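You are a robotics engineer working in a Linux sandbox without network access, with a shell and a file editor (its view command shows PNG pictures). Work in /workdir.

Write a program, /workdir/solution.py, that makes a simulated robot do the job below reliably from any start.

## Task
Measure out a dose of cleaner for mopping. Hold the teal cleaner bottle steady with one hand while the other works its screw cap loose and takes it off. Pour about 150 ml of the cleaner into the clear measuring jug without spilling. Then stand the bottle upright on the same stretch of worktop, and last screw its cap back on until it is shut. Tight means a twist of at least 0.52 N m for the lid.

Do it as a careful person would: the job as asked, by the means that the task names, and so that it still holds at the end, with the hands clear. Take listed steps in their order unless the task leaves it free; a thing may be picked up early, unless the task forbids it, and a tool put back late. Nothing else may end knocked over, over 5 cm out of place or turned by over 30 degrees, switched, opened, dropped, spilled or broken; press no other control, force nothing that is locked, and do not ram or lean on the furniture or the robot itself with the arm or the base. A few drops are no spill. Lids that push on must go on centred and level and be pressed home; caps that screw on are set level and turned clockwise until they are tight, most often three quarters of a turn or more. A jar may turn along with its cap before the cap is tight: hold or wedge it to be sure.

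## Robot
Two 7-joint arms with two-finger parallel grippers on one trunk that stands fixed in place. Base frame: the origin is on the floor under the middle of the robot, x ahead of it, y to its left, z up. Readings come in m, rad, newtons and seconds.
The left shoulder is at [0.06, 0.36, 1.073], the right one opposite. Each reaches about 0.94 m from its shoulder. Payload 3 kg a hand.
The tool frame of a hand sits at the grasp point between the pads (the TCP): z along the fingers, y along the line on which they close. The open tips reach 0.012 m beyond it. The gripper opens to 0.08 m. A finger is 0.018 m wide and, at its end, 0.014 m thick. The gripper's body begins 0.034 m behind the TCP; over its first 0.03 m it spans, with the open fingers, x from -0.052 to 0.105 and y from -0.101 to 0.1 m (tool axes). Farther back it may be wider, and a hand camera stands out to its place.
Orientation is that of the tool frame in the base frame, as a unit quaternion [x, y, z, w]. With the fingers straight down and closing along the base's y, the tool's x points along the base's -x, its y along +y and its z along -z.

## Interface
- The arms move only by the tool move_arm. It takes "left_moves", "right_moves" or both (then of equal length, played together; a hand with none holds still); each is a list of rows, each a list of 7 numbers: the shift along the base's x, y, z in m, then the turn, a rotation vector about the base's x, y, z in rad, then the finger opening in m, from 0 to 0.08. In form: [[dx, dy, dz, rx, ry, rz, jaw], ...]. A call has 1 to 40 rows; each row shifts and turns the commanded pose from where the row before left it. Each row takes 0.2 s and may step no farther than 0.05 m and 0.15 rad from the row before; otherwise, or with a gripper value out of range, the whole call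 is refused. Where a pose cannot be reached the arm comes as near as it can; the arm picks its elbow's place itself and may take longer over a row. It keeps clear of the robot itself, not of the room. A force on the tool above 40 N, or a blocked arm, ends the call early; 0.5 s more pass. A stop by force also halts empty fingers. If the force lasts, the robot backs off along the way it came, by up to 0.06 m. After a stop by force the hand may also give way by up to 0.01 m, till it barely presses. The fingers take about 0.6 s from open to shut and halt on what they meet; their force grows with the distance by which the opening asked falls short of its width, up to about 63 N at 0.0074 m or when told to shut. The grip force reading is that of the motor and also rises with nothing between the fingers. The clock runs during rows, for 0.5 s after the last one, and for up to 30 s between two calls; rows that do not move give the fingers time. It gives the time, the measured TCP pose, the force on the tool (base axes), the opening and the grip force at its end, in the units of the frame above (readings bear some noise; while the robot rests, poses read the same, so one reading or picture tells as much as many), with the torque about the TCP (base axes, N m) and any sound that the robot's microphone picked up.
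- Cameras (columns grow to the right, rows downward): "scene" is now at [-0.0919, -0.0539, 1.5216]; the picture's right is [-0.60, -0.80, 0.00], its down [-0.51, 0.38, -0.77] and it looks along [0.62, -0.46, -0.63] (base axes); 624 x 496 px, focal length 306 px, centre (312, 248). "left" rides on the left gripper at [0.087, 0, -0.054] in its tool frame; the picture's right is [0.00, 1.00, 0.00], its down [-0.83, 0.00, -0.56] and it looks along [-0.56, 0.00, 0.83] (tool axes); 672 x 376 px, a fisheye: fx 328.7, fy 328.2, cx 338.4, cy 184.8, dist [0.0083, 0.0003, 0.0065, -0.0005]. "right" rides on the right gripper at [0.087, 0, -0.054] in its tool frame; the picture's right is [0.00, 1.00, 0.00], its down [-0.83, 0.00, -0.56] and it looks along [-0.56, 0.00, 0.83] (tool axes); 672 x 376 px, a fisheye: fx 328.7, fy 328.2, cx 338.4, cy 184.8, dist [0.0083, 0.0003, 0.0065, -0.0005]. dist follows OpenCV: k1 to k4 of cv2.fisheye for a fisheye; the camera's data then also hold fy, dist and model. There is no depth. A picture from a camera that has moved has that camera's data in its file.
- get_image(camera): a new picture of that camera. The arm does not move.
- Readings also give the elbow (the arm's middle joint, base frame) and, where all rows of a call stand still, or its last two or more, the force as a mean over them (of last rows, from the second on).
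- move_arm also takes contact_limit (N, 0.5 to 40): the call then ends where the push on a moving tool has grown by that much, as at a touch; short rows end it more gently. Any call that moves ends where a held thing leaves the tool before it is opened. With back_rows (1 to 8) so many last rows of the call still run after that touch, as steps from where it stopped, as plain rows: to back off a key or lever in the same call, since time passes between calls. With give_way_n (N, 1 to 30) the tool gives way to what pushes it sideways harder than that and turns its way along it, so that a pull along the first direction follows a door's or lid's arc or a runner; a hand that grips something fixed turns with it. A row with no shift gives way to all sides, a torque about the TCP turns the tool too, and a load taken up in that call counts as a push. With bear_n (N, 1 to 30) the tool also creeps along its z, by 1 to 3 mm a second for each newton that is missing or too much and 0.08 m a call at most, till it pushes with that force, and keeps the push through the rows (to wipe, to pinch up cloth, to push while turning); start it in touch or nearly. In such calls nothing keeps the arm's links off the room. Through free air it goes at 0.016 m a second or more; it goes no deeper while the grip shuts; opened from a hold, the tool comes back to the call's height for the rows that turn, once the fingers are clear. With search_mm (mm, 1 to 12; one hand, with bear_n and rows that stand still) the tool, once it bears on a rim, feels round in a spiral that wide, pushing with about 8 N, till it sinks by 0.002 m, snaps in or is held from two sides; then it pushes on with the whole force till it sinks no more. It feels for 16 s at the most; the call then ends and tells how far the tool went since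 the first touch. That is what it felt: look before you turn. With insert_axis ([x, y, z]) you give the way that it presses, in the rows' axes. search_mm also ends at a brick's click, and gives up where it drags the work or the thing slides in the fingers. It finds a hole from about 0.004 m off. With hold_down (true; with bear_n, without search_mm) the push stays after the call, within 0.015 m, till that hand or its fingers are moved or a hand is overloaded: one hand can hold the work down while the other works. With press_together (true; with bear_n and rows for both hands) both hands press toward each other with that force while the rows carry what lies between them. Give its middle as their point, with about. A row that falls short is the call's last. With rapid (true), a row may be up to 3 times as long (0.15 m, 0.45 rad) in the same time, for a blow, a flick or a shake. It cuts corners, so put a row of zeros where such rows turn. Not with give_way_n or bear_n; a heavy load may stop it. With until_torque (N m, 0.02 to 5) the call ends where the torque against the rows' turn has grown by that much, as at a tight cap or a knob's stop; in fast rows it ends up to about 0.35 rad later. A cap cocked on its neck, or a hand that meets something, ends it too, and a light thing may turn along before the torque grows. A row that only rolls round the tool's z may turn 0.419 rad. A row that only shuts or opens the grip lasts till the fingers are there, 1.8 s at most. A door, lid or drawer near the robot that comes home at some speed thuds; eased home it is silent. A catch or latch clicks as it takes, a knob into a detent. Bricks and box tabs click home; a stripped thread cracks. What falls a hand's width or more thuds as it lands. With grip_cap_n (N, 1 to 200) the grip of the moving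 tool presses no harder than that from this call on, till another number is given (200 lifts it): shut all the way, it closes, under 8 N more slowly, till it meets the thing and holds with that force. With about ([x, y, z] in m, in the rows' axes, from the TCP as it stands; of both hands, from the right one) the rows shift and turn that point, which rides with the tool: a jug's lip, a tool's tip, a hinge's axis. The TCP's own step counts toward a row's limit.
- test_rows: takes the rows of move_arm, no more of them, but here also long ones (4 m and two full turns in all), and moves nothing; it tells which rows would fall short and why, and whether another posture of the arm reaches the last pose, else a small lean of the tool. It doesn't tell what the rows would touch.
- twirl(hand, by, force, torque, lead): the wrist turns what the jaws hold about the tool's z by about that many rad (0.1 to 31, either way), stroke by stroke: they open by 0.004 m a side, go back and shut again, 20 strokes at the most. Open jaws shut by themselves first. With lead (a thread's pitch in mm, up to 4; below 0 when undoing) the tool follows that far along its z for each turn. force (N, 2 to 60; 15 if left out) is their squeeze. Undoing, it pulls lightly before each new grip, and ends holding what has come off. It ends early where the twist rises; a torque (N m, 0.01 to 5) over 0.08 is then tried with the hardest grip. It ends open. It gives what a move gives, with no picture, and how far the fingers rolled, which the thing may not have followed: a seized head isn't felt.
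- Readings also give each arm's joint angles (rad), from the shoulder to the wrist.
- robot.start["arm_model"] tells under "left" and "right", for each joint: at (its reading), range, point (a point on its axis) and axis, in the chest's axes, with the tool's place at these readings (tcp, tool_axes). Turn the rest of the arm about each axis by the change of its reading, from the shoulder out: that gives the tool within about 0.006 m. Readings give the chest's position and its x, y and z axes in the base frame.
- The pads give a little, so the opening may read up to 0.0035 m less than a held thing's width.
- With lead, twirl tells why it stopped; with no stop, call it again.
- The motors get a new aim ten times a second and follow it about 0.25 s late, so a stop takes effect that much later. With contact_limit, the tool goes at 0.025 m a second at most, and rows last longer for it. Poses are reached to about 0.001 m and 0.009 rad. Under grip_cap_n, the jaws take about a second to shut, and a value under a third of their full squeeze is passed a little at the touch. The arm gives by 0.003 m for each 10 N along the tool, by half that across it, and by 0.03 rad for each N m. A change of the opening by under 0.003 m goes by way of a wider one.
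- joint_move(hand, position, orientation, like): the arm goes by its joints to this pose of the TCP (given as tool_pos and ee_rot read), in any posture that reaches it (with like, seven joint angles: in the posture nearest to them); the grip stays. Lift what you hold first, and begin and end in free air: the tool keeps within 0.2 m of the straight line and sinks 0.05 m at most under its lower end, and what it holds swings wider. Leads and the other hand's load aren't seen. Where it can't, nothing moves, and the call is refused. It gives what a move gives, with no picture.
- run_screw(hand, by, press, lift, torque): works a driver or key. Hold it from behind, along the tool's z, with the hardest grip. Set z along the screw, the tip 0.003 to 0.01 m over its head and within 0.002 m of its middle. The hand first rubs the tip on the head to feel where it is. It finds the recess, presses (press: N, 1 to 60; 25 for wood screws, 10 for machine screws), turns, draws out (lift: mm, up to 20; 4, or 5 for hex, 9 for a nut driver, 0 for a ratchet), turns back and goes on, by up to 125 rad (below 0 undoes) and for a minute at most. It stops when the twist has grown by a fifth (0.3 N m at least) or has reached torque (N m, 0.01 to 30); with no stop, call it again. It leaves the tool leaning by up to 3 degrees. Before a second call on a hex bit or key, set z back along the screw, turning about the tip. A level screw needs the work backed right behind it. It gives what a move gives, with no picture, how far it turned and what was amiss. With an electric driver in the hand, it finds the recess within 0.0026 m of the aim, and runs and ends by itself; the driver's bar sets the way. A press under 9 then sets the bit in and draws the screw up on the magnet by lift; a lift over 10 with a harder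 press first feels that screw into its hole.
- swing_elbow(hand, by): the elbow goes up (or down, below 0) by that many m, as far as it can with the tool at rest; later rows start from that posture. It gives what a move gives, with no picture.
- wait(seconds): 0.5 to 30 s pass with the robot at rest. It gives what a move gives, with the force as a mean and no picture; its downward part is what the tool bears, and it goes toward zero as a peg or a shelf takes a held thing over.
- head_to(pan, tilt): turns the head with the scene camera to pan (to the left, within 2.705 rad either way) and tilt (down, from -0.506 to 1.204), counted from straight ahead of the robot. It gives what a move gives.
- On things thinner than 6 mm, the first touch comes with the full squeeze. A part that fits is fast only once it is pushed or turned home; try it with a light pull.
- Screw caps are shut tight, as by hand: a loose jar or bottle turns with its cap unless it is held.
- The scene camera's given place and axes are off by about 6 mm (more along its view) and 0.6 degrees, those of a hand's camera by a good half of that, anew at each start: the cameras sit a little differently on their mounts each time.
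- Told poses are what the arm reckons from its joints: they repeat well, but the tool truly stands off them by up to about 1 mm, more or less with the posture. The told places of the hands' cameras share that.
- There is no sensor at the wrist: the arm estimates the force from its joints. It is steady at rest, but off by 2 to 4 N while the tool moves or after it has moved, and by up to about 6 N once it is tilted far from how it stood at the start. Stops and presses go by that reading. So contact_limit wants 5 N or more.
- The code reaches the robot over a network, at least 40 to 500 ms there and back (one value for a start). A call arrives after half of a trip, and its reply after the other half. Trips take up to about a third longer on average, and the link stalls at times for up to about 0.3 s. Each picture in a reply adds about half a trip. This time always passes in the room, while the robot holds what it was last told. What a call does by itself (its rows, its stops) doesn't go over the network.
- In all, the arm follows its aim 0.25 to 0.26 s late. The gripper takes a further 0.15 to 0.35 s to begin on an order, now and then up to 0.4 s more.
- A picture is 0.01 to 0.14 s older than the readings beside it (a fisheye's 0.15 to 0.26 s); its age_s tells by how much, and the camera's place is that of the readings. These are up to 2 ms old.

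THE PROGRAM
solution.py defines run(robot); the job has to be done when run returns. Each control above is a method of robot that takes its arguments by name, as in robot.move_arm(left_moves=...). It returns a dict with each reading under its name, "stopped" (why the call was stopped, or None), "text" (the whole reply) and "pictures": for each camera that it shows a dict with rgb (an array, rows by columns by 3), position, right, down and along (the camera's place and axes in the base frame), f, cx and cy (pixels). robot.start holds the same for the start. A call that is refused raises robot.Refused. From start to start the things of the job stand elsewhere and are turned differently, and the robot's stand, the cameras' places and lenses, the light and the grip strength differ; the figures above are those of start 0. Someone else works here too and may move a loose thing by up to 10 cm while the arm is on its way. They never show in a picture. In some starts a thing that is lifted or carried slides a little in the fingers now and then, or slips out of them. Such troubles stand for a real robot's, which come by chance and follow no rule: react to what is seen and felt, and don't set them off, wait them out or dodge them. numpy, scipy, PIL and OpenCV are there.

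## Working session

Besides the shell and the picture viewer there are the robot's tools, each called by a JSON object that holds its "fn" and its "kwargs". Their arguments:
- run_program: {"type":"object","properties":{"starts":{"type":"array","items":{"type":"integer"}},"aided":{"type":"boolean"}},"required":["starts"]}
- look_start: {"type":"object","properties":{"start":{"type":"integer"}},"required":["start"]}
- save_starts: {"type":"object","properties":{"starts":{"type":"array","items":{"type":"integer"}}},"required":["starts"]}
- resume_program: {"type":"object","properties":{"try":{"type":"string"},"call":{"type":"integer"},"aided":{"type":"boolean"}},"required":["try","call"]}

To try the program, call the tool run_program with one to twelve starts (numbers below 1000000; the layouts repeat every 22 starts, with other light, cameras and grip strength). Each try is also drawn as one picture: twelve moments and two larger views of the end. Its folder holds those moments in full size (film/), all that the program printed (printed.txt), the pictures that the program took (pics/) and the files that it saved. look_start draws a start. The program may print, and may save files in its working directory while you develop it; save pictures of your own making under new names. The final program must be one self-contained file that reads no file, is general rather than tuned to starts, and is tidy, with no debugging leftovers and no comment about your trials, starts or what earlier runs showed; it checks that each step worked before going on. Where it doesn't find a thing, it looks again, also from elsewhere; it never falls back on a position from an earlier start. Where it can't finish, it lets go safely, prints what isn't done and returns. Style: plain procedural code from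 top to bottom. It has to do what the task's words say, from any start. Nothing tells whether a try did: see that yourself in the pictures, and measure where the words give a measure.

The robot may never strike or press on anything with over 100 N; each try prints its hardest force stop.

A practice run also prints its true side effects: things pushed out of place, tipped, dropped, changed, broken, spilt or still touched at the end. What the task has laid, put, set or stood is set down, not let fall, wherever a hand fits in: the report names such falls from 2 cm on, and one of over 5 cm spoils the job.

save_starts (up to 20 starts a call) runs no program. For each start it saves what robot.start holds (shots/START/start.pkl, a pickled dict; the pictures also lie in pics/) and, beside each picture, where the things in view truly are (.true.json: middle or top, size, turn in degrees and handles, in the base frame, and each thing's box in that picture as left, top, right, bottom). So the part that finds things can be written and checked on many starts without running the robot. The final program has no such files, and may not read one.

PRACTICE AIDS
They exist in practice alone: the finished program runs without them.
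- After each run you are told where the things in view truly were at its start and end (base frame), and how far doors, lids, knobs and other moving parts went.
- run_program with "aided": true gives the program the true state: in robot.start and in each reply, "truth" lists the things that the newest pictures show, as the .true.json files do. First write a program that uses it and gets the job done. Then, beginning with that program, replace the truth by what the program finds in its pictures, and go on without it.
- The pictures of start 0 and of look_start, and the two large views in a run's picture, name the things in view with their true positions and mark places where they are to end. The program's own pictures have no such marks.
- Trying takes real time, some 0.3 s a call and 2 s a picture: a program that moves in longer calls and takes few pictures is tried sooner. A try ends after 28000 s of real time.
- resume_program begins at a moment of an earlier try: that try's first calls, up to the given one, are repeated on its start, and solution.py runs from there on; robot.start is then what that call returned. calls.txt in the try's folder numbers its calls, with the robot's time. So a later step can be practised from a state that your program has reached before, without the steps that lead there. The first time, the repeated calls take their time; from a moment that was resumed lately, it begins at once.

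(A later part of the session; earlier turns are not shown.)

```bash
cd /workdir && ls dev | head -100 && wc -l dev/p_*.py && cat dev/p_see.py
```

```text
a1.py
a2.py
a3.py
a4.py
a5.py
base.py
build.py
c1.py
c2.py
c3.py
dose_check.py
e1.py
e2.py
e3.py
e4.py
e5.py
h1.py
harness.py
j1.py
j2.py
j3.py
j4.py
j6.py
j7.py
j8.py
l1.py
l2.py
l3.py
l4.py
l5.py
l6.py
lib.py
mont.py
mv.py
p_job.py
p_job_v1.py
p_job_v2.py
p_job_v3.py
p_job_v4.py
p_job_v5.py
p_job_v6.py
p_plan.py
p_plan_v2.py
p_plan_v3.py
p_plan_v4.py
p_plan_v5.py
p_see.py
p_see_v2.py
p_see_v3.py
p_see_v4.py
p_see_v5.py
pads.npy
slide.py
solution_clean_039.py
t1.py
t10.py
t11.py
t12.py
t13.py
t14.py
t15.py
t16.py
t17.py
t2.py
t20.py
t21.py
t22.py
t23.py
t24.py
t25.py
t26.py
t27.py
t3.py
t4.py
t5.py
t6.py
t7.py
t8.py
t9.py
v1.py
v2.py
v3.py
v4.py
x1.py
x10.py
x11.py
x12.py
x2.py
x20.py
x21.py
x3.py
x4.py
x5.py
x6.py
x7.py
x8.py
x9.py
   723 dev/p_job.py
   350 dev/p_job_v1.py
   435 dev/p_job_v2.py
   531 dev/p_job_v3.py
   613 dev/p_job_v4.py
   709 dev/p_job_v5.py
   710 dev/p_job_v6.py
   410 dev/p_plan.py
   346 dev/p_plan_v2.py
   367 dev/p_plan_v3.py
   367 dev/p_plan_v4.py
   409 dev/p_plan_v5.py
   455 dev/p_see.py
   336 dev/p_see_v2.py
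   371 dev/p_see_v3.py
   404 dev/p_see_v4.py
   439 dev/p_see_v5.py
  7975 total
from types import SimpleNamespace

import cv2
import numpy as np
from scipy.optimize import least_squares
from scipy.spatial.transform import Rotation

UP = np.array([0.0, 0.0, 1.0])
HANDS = ("left", "right")

# Shapes, as rows of: height, half width, half thickness, squareness of the section.
BODY = [(0.0, 0.047, 0.028, 2.8), (0.008, 0.0493, 0.03, 2.8), (0.148, 0.0493, 0.03, 2.8),
        (0.162, 0.048, 0.0293, 2.7), (0.178, 0.04, 0.0236, 2.7), (0.194, 0.0304, 0.022, 2.4),
        (0.206, 0.0235, 0.0213, 2.2), (0.216, 0.018, 0.018, 2.0), (0.2265, 0.017, 0.017, 2.0)]
CAPPED = np.array(BODY + [(0.2275, 0.0193, 0.0193, 2.0), (0.2505, 0.0193, 0.0193, 2.0)])
UNCAPPED = np.array(BODY + [(0.2335, 0.0163, 0.0163, 2.0)])
CAP = CAPPED[-2:] - [CAPPED[-2, 0], 0, 0, 0]
JUG_HEIGHT, JUG_FOOT, FLARE = 0.145, 0.05, 0.067      # the jug is a cone whose radius grows by FLARE
JUG_FLOOR, LIQUID_RADIUS = 0.002, 0.0477            # its floor inside
# Outline of an open finger pad as its hand camera sees it (mm, across and down).
PAD = np.array([(49.6, -13.3), (39.2, -13.0), (36.6, -8.2), (36.1, -2.0), (38.4, 7.6),
                (45.9, 7.8), (53.9, -1.0)]) / 1000


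def turn(vector):
    return Rotation.from_rotvec(vector).as_matrix()


def level(angle):
    """Level unit vectors at these azimuths."""
    return np.stack([np.cos(angle), np.sin(angle), np.zeros_like(angle)], -1)


def grid(*axes):
    return np.stack(np.meshgrid(*axes, indexing="ij"), -1).reshape(-1, len(axes))


def passing(a, b, point):
    """How near the lines from a to b come to a point."""
    way, to = b - a, point - a
    share = np.clip(np.sum(way * to, -1) / (np.sum(way * way, -1) + 1e-9), 0, 1)
    return np.linalg.norm(to - share[..., None] * way, axis=-1)


# ---------------------------------------------------------------- pictures

def lens(pic, angle):
    """How much the fisheye stretches this angle off its axis."""
    return 1 + sum(k * angle ** (2 * i + 2) for i, k in enumerate(pic["dist"]))


def project(pic, points):
    d = points - pic["position"]
    x, y, z = d @ pic["right"], d @ pic["down"], d @ pic["along"]
    if pic.get("model") == "fisheye":
        r = np.hypot(x, y) + 1e-9
        angle = np.minimum(np.arctan2(r, z), 1.5)
        scale = angle * lens(pic, angle) / r
    else:
        scale = 1 / np.maximum(z, 1e-3)
    return np.stack([pic["cx"] + pic["f"] * x * scale,
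                     pic["cy"] + pic.get("fy", pic["f"]) * y * scale], -1)


def rays(pic, pixels):
    x = (pixels[..., 0] - pic["cx"]) / pic["f"]
    y = (pixels[..., 1] - pic["cy"]) / pic.get("fy", pic["f"])
    z = np.ones_like(x)
    if pic.get("model") == "fisheye":
        r = angle = np.hypot(x, y) + 1e-9
        for _ in range(5):
            angle = r / lens(pic, angle)
        z = r / np.tan(angle)
    d = np.stack([x, y, z], -1) @ np.array([pic["right"], pic["down"], pic["along"]])
    return d / np.linalg.norm(d, axis=-1, keepdims=True)


def develop(pic):
    """Adds white-balanced colours, log brightness and a measure of dark blue to a picture."""
    rgb = cv2.GaussianBlur(pic["rgb"].astype(np.float32), (0, 0), 0.7)
    grey = rgb.mean(-1)
    white = np.median(rgb[grey > np.percentile(grey, 60)], axis=0)
    colour = rgb / white
    return dict(pic, colour=colour, bright=np.log(colour.mean(-1) + 0.03), tint=colour @ np.float32([-3, 0, 2]))


def sample(pic, image, points):
    """The image's values where these points appear; NaN outside of the picture."""
    uv = project(pic, points).astype(np.float32)
    flat = uv.reshape(-1, uv.shape[-2], 2)
    parts = [cv2.remap(image, flat[i:i + 30000], None, cv2.INTER_LINEAR, borderValue=(np.nan,) * 4)
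             for i in range(0, len(flat), 30000)]
    return np.concatenate(parts).reshape(uv.shape[:-1] + image.shape[2:])


def darker(pic, inner, outer, most):
    """By how much the inner points look darker than the outer ones, up to a limit."""
    step = sample(pic, pic["bright"], outer) - sample(pic, pic["bright"], inner)
    return np.clip(np.nan_to_num(step), -most, most)


def climb(score, best, steps):
    """Refines a maximum of score on ever finer grids."""
    around = grid(*[np.arange(-2, 3)] * len(best))
    for step in steps:
        tries = best + around * step
        scores = score(tries)
        best = tries[scores.argmax()]
    return best, scores.max()


def mount_error(pic, tcp, axes):
    """How far a hand camera sits off its told place (tool axes), from the open pads in its view."""
    edge = np.roll(PAD, -1, 0) - PAD
    line = (PAD + np.linspace(0.15, 0.85, 5)[:, None, None] * edge).reshape(-1, 2)
    out = np.tile(edge[:, ::-1] * [-1, 1] / np.linalg.norm(edge, axis=1)[:, None], (5, 1))
    plane = np.array([(0, 1, 0), (-0.527, 0, -0.85)])
    inner, outer = [np.vstack([p, p * [-1, 1]]) @ plane for p in (line - 7e-4 * out, line + 7e-4 * out)]

    def score(shifts):
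        seen = [tcp + (p - shifts[:, None]) @ axes.T for p in (inner, outer)]
        return np.tanh(darker(pic, *seen, 3.0) / 0.8).mean(-1)

    shifts = grid(*[np.arange(-0.012, 0.0121, 0.001)] * 3)
    return climb(score, shifts[score(shifts).argmax()], (5e-4, 2e-4, 1e-4))


# ---------------------------------------------------------------- fitting shapes to outlines

def teal(pic):
    """Mask of what has the colour of the bottle and its cap, with their pale edges, closed across the label."""
    red, green, blue = np.moveaxis(cv2.GaussianBlur(pic["colour"], (0, 0), 0.8) + 0.03, -1, 0)
    depth = np.sqrt(green * blue) / red * (blue > 0.8 * green) * (blue < 1.35 * green)
    core, pale = (cv2.medianBlur((depth > least).astype(np.uint8), 3) for least in (1.4, 1.1))
    for _ in range(30):
        core = cv2.dilate(core, np.ones((3, 3))) & pale
    inner = cv2.erode(core, np.ones((3, 3))) | (depth > 1.4) & core
    tint = (green + blue) / 2 - red
    near = cv2.dilate(tint * inner, np.ones((5, 5)))
    mask = ((tint > 0.4 * near) & (near > 0)).astype(np.uint8) | inner
    return cv2.morphologyEx(mask, cv2.MORPH_CLOSE, cv2.getStructuringElement(cv2.MORPH_ELLIPSE, (15, 15)))


def blobs(mask, least):
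    """Outlines of the patches of a mask, the largest first."""
    found = cv2.findContours(mask, cv2.RETR_EXTERNAL, cv2.CHAIN_APPROX_NONE)[0]
    found = sorted(found, key=cv2.contourArea, reverse=True)
    return [c[:, 0].astype(float) for c in found if cv2.contourArea(c) > least]


def outline_rays(pic, outline, count=150):
    """Rays that graze a thing: through its outline, save where the picture cuts it."""
    along = np.roll(outline, -2, 0) - np.roll(outline, 2, 0)
    outline = outline + 0.45 * along[:, ::-1] * [-1, 1] / (np.linalg.norm(along, axis=1)[:, None] + 1e-6)
    height, width = pic["bright"].shape
    outline = outline[((outline > 2) & (outline < [width - 3, height - 3])).all(1)]
    return pic["position"], rays(pic, outline[::max(1, len(outline) // count)])


def miss(view, shape, foot, axes):
    """How far each ray passes outside of a shape; below zero where it goes through."""
    eye, way = (view[0] - foot) @ axes, view[1] @ axes
    top = shape[-1, 0]

    def distance(t):
        x, y, z = np.moveaxis(eye + t[..., None] * way[:, None], -1, 0)
        a, b, n = (np.interp(z, shape[:, 0], shape[:, k]) for k in (1, 2, 3))
        side = np.hypot(x, y) * (1 - (np.abs(x / a) ** n + np.abs(y / b) ** n + 1e-12) ** (-1 / n))
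        return np.maximum(side, np.abs(z - top / 2) - top / 2)

    middle = way @ (top / 2 * UP - eye)
    for span in (top / 2 + shape[:, 1].max(), 0.012):
        t = middle[:, None] + np.linspace(-span, span, 31)
        d = distance(t)
        middle = t[np.arange(len(t)), d.argmin(1)]
    return d.min(1)


def fit(misses, guess, slack):
    """The numbers near guess that make the rays graze, and the share of rays that then do."""
    guess = np.array(guess, float)
    best = guess
    for scale in (0.008, 0.0015):
        def residual(x):
            m = misses(x) / scale
            return np.r_[np.sign(m) * np.sqrt(np.log1p(m * m)), (x - guess) / slack]
        best = least_squares(residual, best, x_scale=slack, diff_step=None, max_nfev=25, xtol=1e-5, ftol=1e-4).x
    return best, np.mean(np.abs(misses(best)) < 0.003)


def meet(lines):
    """The point nearest to these lines (eye, direction), and its greatest distance from them."""
    across = [np.eye(3) - np.outer(way, way) for _, way in lines]
    point = np.linalg.solve(sum(across) + 1e-9 * np.eye(3), sum(m @ eye for m, (eye, _) in zip(across, lines)))
    return point, max(np.linalg.norm(m @ (point - eye)) for m, (eye, _) in zip(across, lines))


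def bottle_outline(pic):
    """Outline of the largest teal patch of a picture, or None. A cap in the camera's hand is left out."""
    mask = teal(pic)
    if "cap" in pic:
        ring = 0.023 * level(np.linspace(0, 2 * np.pi, 24))
        points = pic["cap"][0] + np.vstack([ring - 0.012 * UP, ring + 0.019 * UP]) @ pic["cap"][1].T
        cv2.fillConvexPoly(mask, cv2.convexHull(project(pic, points).astype(np.int32)), 0)
    return next(iter(blobs(mask, 500)), None)


def find_bottle(pics, shape, last=None):
    """Foot and yaw of the standing bottle, or None. Without its last foot and yaw, it takes two pictures."""
    seen = [(pic, outline) for pic in pics for outline in [bottle_outline(pic)] if outline is not None]
    if len(seen) < (1 if last else 2):
        return None
    lines = [(pic["position"], rays(pic, outline.mean(0))) for pic, outline in seen]
    views = [outline_rays(pic, outline) for pic, outline in seen]
    weights = [1.0 if pic.get("model") == "fisheye" else 0.3 for pic, _ in seen]
    feet = [meet(lines)[0] - 0.12 * UP] if len(seen) > 1 else []
    guesses = []
    if last:
        eye, way = lines[0]
        feet += [eye + way * (last[0][2] + height - eye[2]) / min(way[2], -0.2) for height in (0.11, 0.19)]
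        feet = [np.r_[foot[:2], last[0][2]] for foot in feet]
        guesses = [[*last[0], last[1]]]
    guesses += [[*foot, yaw] for foot in feet for yaw in (0.0, 1.05, 2.1)]

    def misses(x):
        return np.concatenate([w * miss(v, shape, x[:3], turn(x[3] * UP)) for v, w in zip(views, weights)])

    best, share = None, 0.45
    for guess in guesses:
        found = fit(misses, guess, np.array([0.05, 0.05, 0.0005 if last else 0.05, 2.0]))
        if found[1] > share:
            best, share = found
        if last and share > 0.7:
            break
    return None if best is None else (best[:3], best[3])


def find_top(pics, shape, foot, yaw):
    """Foot of the bottle as the outline of its top alone tells it, in pictures from close by."""
    views = []
    for pic in pics:
        outline = bottle_outline(pic)
        if outline is None:
            return None
        eye, ways = outline_rays(pic, outline, 500)
        near = np.linalg.norm(np.cross(ways, foot + 0.245 * UP - eye), axis=1) < 0.027
        if near.sum() < 30:
            return None
        views.append((eye, ways[near]))

    def misses(x):
        return 3 * np.concatenate([miss(view, shape, x, turn(yaw * UP)) for view in views])

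    best, share = fit(misses, foot, np.array([0.01, 0.01, 0.003 if len(pics) > 1 else 0.0001]))
    return best if share > 0.5 else None


def find_held(pic, tcp, axes, foot):
    """How far the bottle between the fingers is up, out and tipped from this foot (tool axes), or None."""
    outline = bottle_outline(pic)
    if outline is None:
        return None
    view = outline_rays(pic, outline[outline[:, 1] < 0.72 * pic["bright"].shape[0]])
    upright = np.array([(0, 0, 1), (0, -1, 0), (1, 0, 0)])

    def misses(x):
        turned = axes @ turn([x[4], -x[2], x[5]])
        return 3 * miss(view, UNCAPPED, tcp + axes @ [x[0], x[3], x[1]] + turned @ foot, turned @ upright)

    fits = [fit(misses, np.r_[up, np.zeros(5)], np.array([0.03, 0.01, 0.2, 0.002, 0.05, 0.02])) for up in (0.0, -0.02)]
    best = min(fits, key=lambda found: np.abs(misses(found[0])).mean())
    return best[0][:3] if best[1] > 0.6 else None


def cap_misses(view, middle, axes):
    return miss(view, CAP, middle - CAP[-1, 0] / 2 * axes[:, 2], axes)


def find_held_cap(pic):
    """Middle (tool axes) and tip of the cap between the fingers of this camera's hand, or None."""
    tcp, axes = pic["cap"]
    middle = project(pic, tcp)
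    outlines = [outline for outline in blobs(teal(pic), 3000)
                if cv2.pointPolygonTest(outline.astype(np.float32), middle.tolist(), True) > -30]
    if not outlines:
        return None
    view = outline_rays(pic, outlines[0][np.linalg.norm(outlines[0] - middle, axis=1) < 125])

    def misses(x):
        return 5 * cap_misses(view, tcp + axes @ x[:3], axes @ turn([0, x[3], 0]))

    fits = [fit(misses, [0, 0, out, 0], np.array([0.01, 0.002, 0.01, 0.3])) for out in (0.003, 0.012)]
    best, share = max(fits, key=lambda found: found[1])
    pic["dbg"] = share, best
    return (best[:3], best[3]) if share > 0.5 else None


def find_loose_cap(pics, bottle):
    """The cap on the worktop of this bottle: its middle, its axis, and whether it lies with its top up; or None."""
    patches = [(cv2.contourArea(np.float32(outline)), pic, outline) for pic in pics
               for outline in blobs(teal(pic) * (pic["bright"] < -0.35), 60)]
    for area, pic, outline in sorted(patches, key=lambda patch: -patch[0]):
        eye, way = pic["position"], rays(pic, outline.mean(0))
        far = (bottle[2] + 0.016 - eye[2]) / min(way[2], -0.01)
        place, view = eye + far * way, outline_rays(pic, outline)
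        past = passing(eye, place, bottle + np.linspace(0.03, 0.22, 5)[:, None] * UP).min()
        if not 0.0006 < area * (far / pic["f"]) ** 2 < 0.0025 or far > 1.3 or past < 0.04 or len(view[1]) < 25:
            continue
        fits = []
        for rise, tip, yaw in [(0.012, 0.0, 0.0)] + [(0.02, np.pi / 2, yaw) for yaw in (0.0, 0.8, 1.6, 2.4)]:
            def misses(x):
                return 2 * cap_misses(view, x[:3], turn(x[3] * UP) @ turn([0, tip, 0]))

            best, share = fit(misses, [*place[:2], bottle[2] + rise, yaw], np.array([0.05, 0.05, 0.001, 2.0]))
            fits.append((np.abs(misses(best)).mean(), share, best[:3], np.sin(tip) * level(best[3]) + np.cos(tip) * UP))
        _, share, middle, axis = min(fits, key=lambda found: found[0])
        if share > 0.7:
            ring = level(np.linspace(0, 2 * np.pi, 24))
            hollow = darker(pic, middle + 0.0115 * UP + 0.014 * ring, middle + 0.0115 * UP + 0.018 * ring, 1.0).mean()
            pic["dbg"] = np.round([*[1e3 * f[0] for f in fits], share, hollow, area], 2)
            return middle, axis, axis[2] > 0.5 and hollow < 0.35
    return None


def find_mouth(pic, foot):
    """Foot of the open bottle as the dark ring of its mouth tells it, or None."""
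    height, radius = UNCAPPED[-1, :2]
    ring = level(np.linspace(0, 2 * np.pi, 40, endpoint=False))

    def score(spots):
        middle = np.c_[spots, np.full(len(spots), foot[2] + height)][:, None]
        inner, outer = middle + (radius - 8e-4) * ring, middle + (radius + 8e-4) * ring
        return np.tanh(darker(pic, inner, outer, 3.0) / 0.6).mean(-1)

    spots = foot[:2] + grid(*[np.arange(-0.025, 0.0251, 0.001)] * 2)
    best, top = climb(score, spots[score(spots).argmax()], (4e-4, 1e-4))
    return np.r_[best, foot[2]] if top > 0.4 else None


# ---------------------------------------------------------------- worktop and jug

def find_worktop(pics, foot):
    """Front left corner of the worktop under foot and the azimuth from its front to its back."""
    length = np.arange(-0.5, 1.0, 0.02)[:, None]

    def front(tries):
        inward, right = level(tries[:, :1]), level(tries[:, :1] - np.pi / 2)
        line = foot - tries[:, 1, None, None] * inward + length * right
        return sum(darker(p, edge - 0.005 * inward, edge + 0.005 * inward, 0.2).mean(-1)
                   for p in pics for edge in (line, line - 0.03 * UP))

    tries = grid(np.arange(-1.2, 1.2, 0.012), np.arange(0.015, 0.45, 0.005))
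    (angle, depth), front_score = climb(front, tries[front(tries).argmax()], (0.002, 0.001))
    inward, left = level(angle), level(angle + np.pi / 2)
    corners = foot - depth * inward + np.arange(0.02, 0.75, 0.003)[:, None] * left
    line = corners[:, None] + np.arange(0.02, 0.55, 0.01)[:, None] * inward
    ends = sum(darker(p, line + 0.008 * left, line - 0.008 * left, 0.2).mean(-1) for p in pics)
    return corners[ends.argmax()], angle, front_score, ends.max()


def cone_edges(pic, feet, radius, heights, pixels):
    """Points just inside and just outside the outline of flaring cones: foot, far rim and flanks."""
    to_eye = pic["position"] - feet
    facing = np.arctan2(to_eye[:, 1], to_eye[:, 0])[:, None]
    graze = np.arccos(np.clip((radius + FLARE * to_eye[:, 2]) / np.hypot(*to_eye[:, :2].T), 0, 0.95))[:, None]
    arc, rise = np.linspace(-1, 1, 16), np.linspace(0.05, 0.9, 12)
    out = level(facing + np.hstack([graze * arc, np.pi + (np.pi - graze) * arc, graze + 0 * rise, -graze + 0 * rise]))
    height = np.r_[0 * arc, 1 + 0 * arc, rise, rise][:, None] * np.reshape(heights, (-1, 1, 1))
    points = feet[:, None] + (radius + FLARE * height) * out + height * UP
    sight = points - pic["position"]
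    normal = np.cross(sight, np.cross(UP, out))
    normal[:, 32:] = out[:, 32:]
    normal *= np.sign(np.sum(normal * (points - points.mean(1, keepdims=True)), -1, keepdims=True))
    step = normal * (np.linalg.norm(sight, axis=-1) / np.linalg.norm(normal, axis=-1))[..., None] * pixels / pic["f"]
    return points - step, points + step


def liquid_edges(pic, floors, depths, pixels):
    """By how much it looks more like the liquid inside its outline than outside, point by point."""
    inner, outer = cone_edges(pic, floors, LIQUID_RADIUS, depths, pixels)
    return np.clip(np.nan_to_num(sample(pic, pic["tint"], inner) - sample(pic, pic["tint"], outer)), -1, 1)


def glass_edges(pic, feet, radius, height):
    """Whether it looks faintly darker inside the outline of these cones than outside, point by point."""
    inner, outer = cone_edges(pic, feet, radius, height, 2.0)
    step = darker(pic, inner, outer, 1.0)
    return np.clip(step / 0.06, -1, 1) * (np.abs(step) < 0.4) * (sample(pic, pic["bright"], inner) > -0.5)


def jug_likeness(pic, feet):
    """A clear jug is darker within its outline, darker still where two walls overlap, and ends at its rim."""
    rim, radius = feet + JUG_HEIGHT * UP, JUG_FOOT + FLARE * JUG_HEIGHT
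    outline = glass_edges(pic, feet, JUG_FOOT, JUG_HEIGHT).mean(1)
    far_floor = glass_edges(pic, feet, JUG_FOOT, 0.003)[:, 16:32].mean(1)
    near_rim = glass_edges(pic, rim - 0.002 * UP, radius, 0.002)[:, :16].mean(1)
    above = glass_edges(pic, rim + 0.02 * UP, 0.056, 0.05)[:, 32:].mean(1)
    return outline - 0.45 * (far_floor + near_rim) - 0.2 * above


def find_jug(pics, places, ml=0.0):
    """Of these places, the one where the faint outline of the jug and what is in it show best, and how well."""
    def score(spots):
        feet = np.c_[spots, np.full(len(spots), places[0, 2])]
        glass = np.mean([jug_likeness(pic, feet) for pic in pics], 0)
        if ml < 15:
            return glass
        depth = 1e-6 * ml / (np.pi * LIQUID_RADIUS ** 2)
        return glass + np.mean([liquid_edges(pic, feet + JUG_FLOOR * UP, depth, 4.0) for pic in pics], (0, 2))

    scores = score(places[:, :2])
    best, top = climb(score, places[scores.argmax(), :2], (0.002, 0.0007))
    rival = scores[np.linalg.norm(places[:, :2] - best, axis=1) > 0.04].max(initial=0)
    return np.r_[best, places[0, 2]], top, rival


def liquid_depth(pic, floor, depth):
    """Refines the liquid's depth by the places where its outline is steepest."""
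    best, share = np.r_[floor, depth], np.linspace(0, 1, 33)[:, None]
    for _ in range(3):
        inner, outer = (edge[0] for edge in cone_edges(pic, best[None, :3], LIQUID_RADIUS, best[3], 4.0))
        red = sample(pic, pic["colour"], inner + share[..., None] * (outer - inner))[..., 0]
        steep = np.clip(np.nan_to_num(np.diff(red, axis=0)), 1e-4, None) ** 3
        begin, across = project(pic, inner), project(pic, outer) - project(pic, inner)
        edge = begin + across * ((steep * (share[1:] + share[:-1]) / 2).sum(0) / steep.sum(0))[:, None]

        def residual(x):
            outline = project(pic, cone_edges(pic, x[None, :3], LIQUID_RADIUS, x[3], 0.0)[0][0])
            return np.sum((outline - edge) * across, 1) / np.linalg.norm(across, axis=1) * np.r_[[1.0] * 32, [0.5] * 24]

        best = least_squares(residual, best, loss="soft_l1", f_scale=0.4, x_scale=0.001).x
    return best[3]


def find_liquid(pic, jug):
    """Millilitres in the jug: from the outline of the dark liquid, or from the size of a first blue puddle."""
    red, _, blue = np.moveaxis(pic["colour"], -1, 0)
    floor, sight = jug + JUG_FLOOR * UP, jug - pic["position"]
    facing = np.arctan2(sight[1], sight[0])
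    frame = np.array([level(facing), level(facing + np.pi / 2), 3 * sight / np.linalg.norm(sight)])

    def edges(tries):
        return liquid_edges(pic, floor + tries[:, :3] @ frame, np.abs(tries[:, 3]), 1.2)

    def score(tries):
        return edges(tries) @ np.r_[[1.0] * 32, [0.25] * 24]

    tries = grid(np.arange(-0.02, 0.0201, 0.002), np.arange(-0.012, 0.0121, 0.002), [0], np.arange(0, 0.06, 0.0015))
    best, _ = climb(score, tries[score(tries).argmax()], (0.001, 0.001, 5e-4))
    if abs(best[3]) > 0.004 and np.mean(edges(best[None]) > 0.15) > 0.7:
        depth = liquid_depth(pic, floor + best[:3] @ frame, abs(best[3]))
        return 1e6 * np.pi * depth * (LIQUID_RADIUS + FLARE * depth / 2) ** 2
    spots = grid(*[np.linspace(-1, 1, 41)] * 2, [0])
    spots = floor + 0.055 * spots[np.linalg.norm(spots, axis=1) < 1]
    return 27 * np.mean(sample(pic, blue - 1.3 * red, spots) > 0.03)
```

```bash
cd /workdir && diff dev/p_see_v5.py dev/p_see.py; cat dev/build.py
```

```text
383a384,400
> def glass_edges(pic, feet, radius, height):
>     """Whether it looks faintly darker inside the outline of these cones than outside, point by point."""
>     inner, outer = cone_edges(pic, feet, radius, height, 2.0)
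>     step = darker(pic, inner, outer, 1.0)
>     return np.clip(step / 0.06, -1, 1) * (np.abs(step) < 0.4) * (sample(pic, pic["bright"], inner) > -0.5)
> 
> 
> def jug_likeness(pic, feet):
>     """A clear jug is darker within its outline, darker still where two walls overlap, and ends at its rim."""
>     rim, radius = feet + JUG_HEIGHT * UP, JUG_FOOT + FLARE * JUG_HEIGHT
>     outline = glass_edges(pic, feet, JUG_FOOT, JUG_HEIGHT).mean(1)
>     far_floor = glass_edges(pic, feet, JUG_FOOT, 0.003)[:, 16:32].mean(1)
>     near_rim = glass_edges(pic, rim - 0.002 * UP, radius, 0.002)[:, :16].mean(1)
>     above = glass_edges(pic, rim + 0.02 * UP, 0.056, 0.05)[:, 32:].mean(1)
>     return outline - 0.45 * (far_floor + near_rim) - 0.2 * above
> 
> 
388,389c405
<         contrasts = [darker(pic, *cone_edges(pic, feet, JUG_FOOT, JUG_HEIGHT, 2.0), 1.0) for pic in pics]
<         glass = np.mean([np.clip(c / 0.06, -1, 1) * (np.abs(c) < 0.4) for c in contrasts], (0, 2))
---
>         glass = np.mean([jug_likeness(pic, feet) for pic in pics], 0)
"""build.py [steps expr] [state file] [extra file]"""
import sys,pickle,base64,zlib
s=''.join(open('dev/'+f).read() for f in('p_see.py','p_plan.py','p_job.py'))
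if len(sys.argv)==1:
    import re; s=re.sub(r'(?m)^ *(note\(|pic\["dbg"\]).*\n','',s); assert 'note(' not in s and 'dbg' not in s
else:
    st=''
    if len(sys.argv)>2 and sys.argv[2]!='-':
        d=pickle.load(open(sys.argv[2],'rb')); print('resume at call',d['n'])
        d.pop('empty',None)
        st=base64.b64encode(zlib.compress(pickle.dumps(d))).decode()
    s+=open('dev/harness.py').read()
    if len(sys.argv)>3: s+=open(sys.argv[3]).read()
    s+='\nRESUME=%r\nDEV_STEPS=%s\n'%(st,sys.argv[1])
open('solution.py','w').write(s); compile(s,'s','exec')
```

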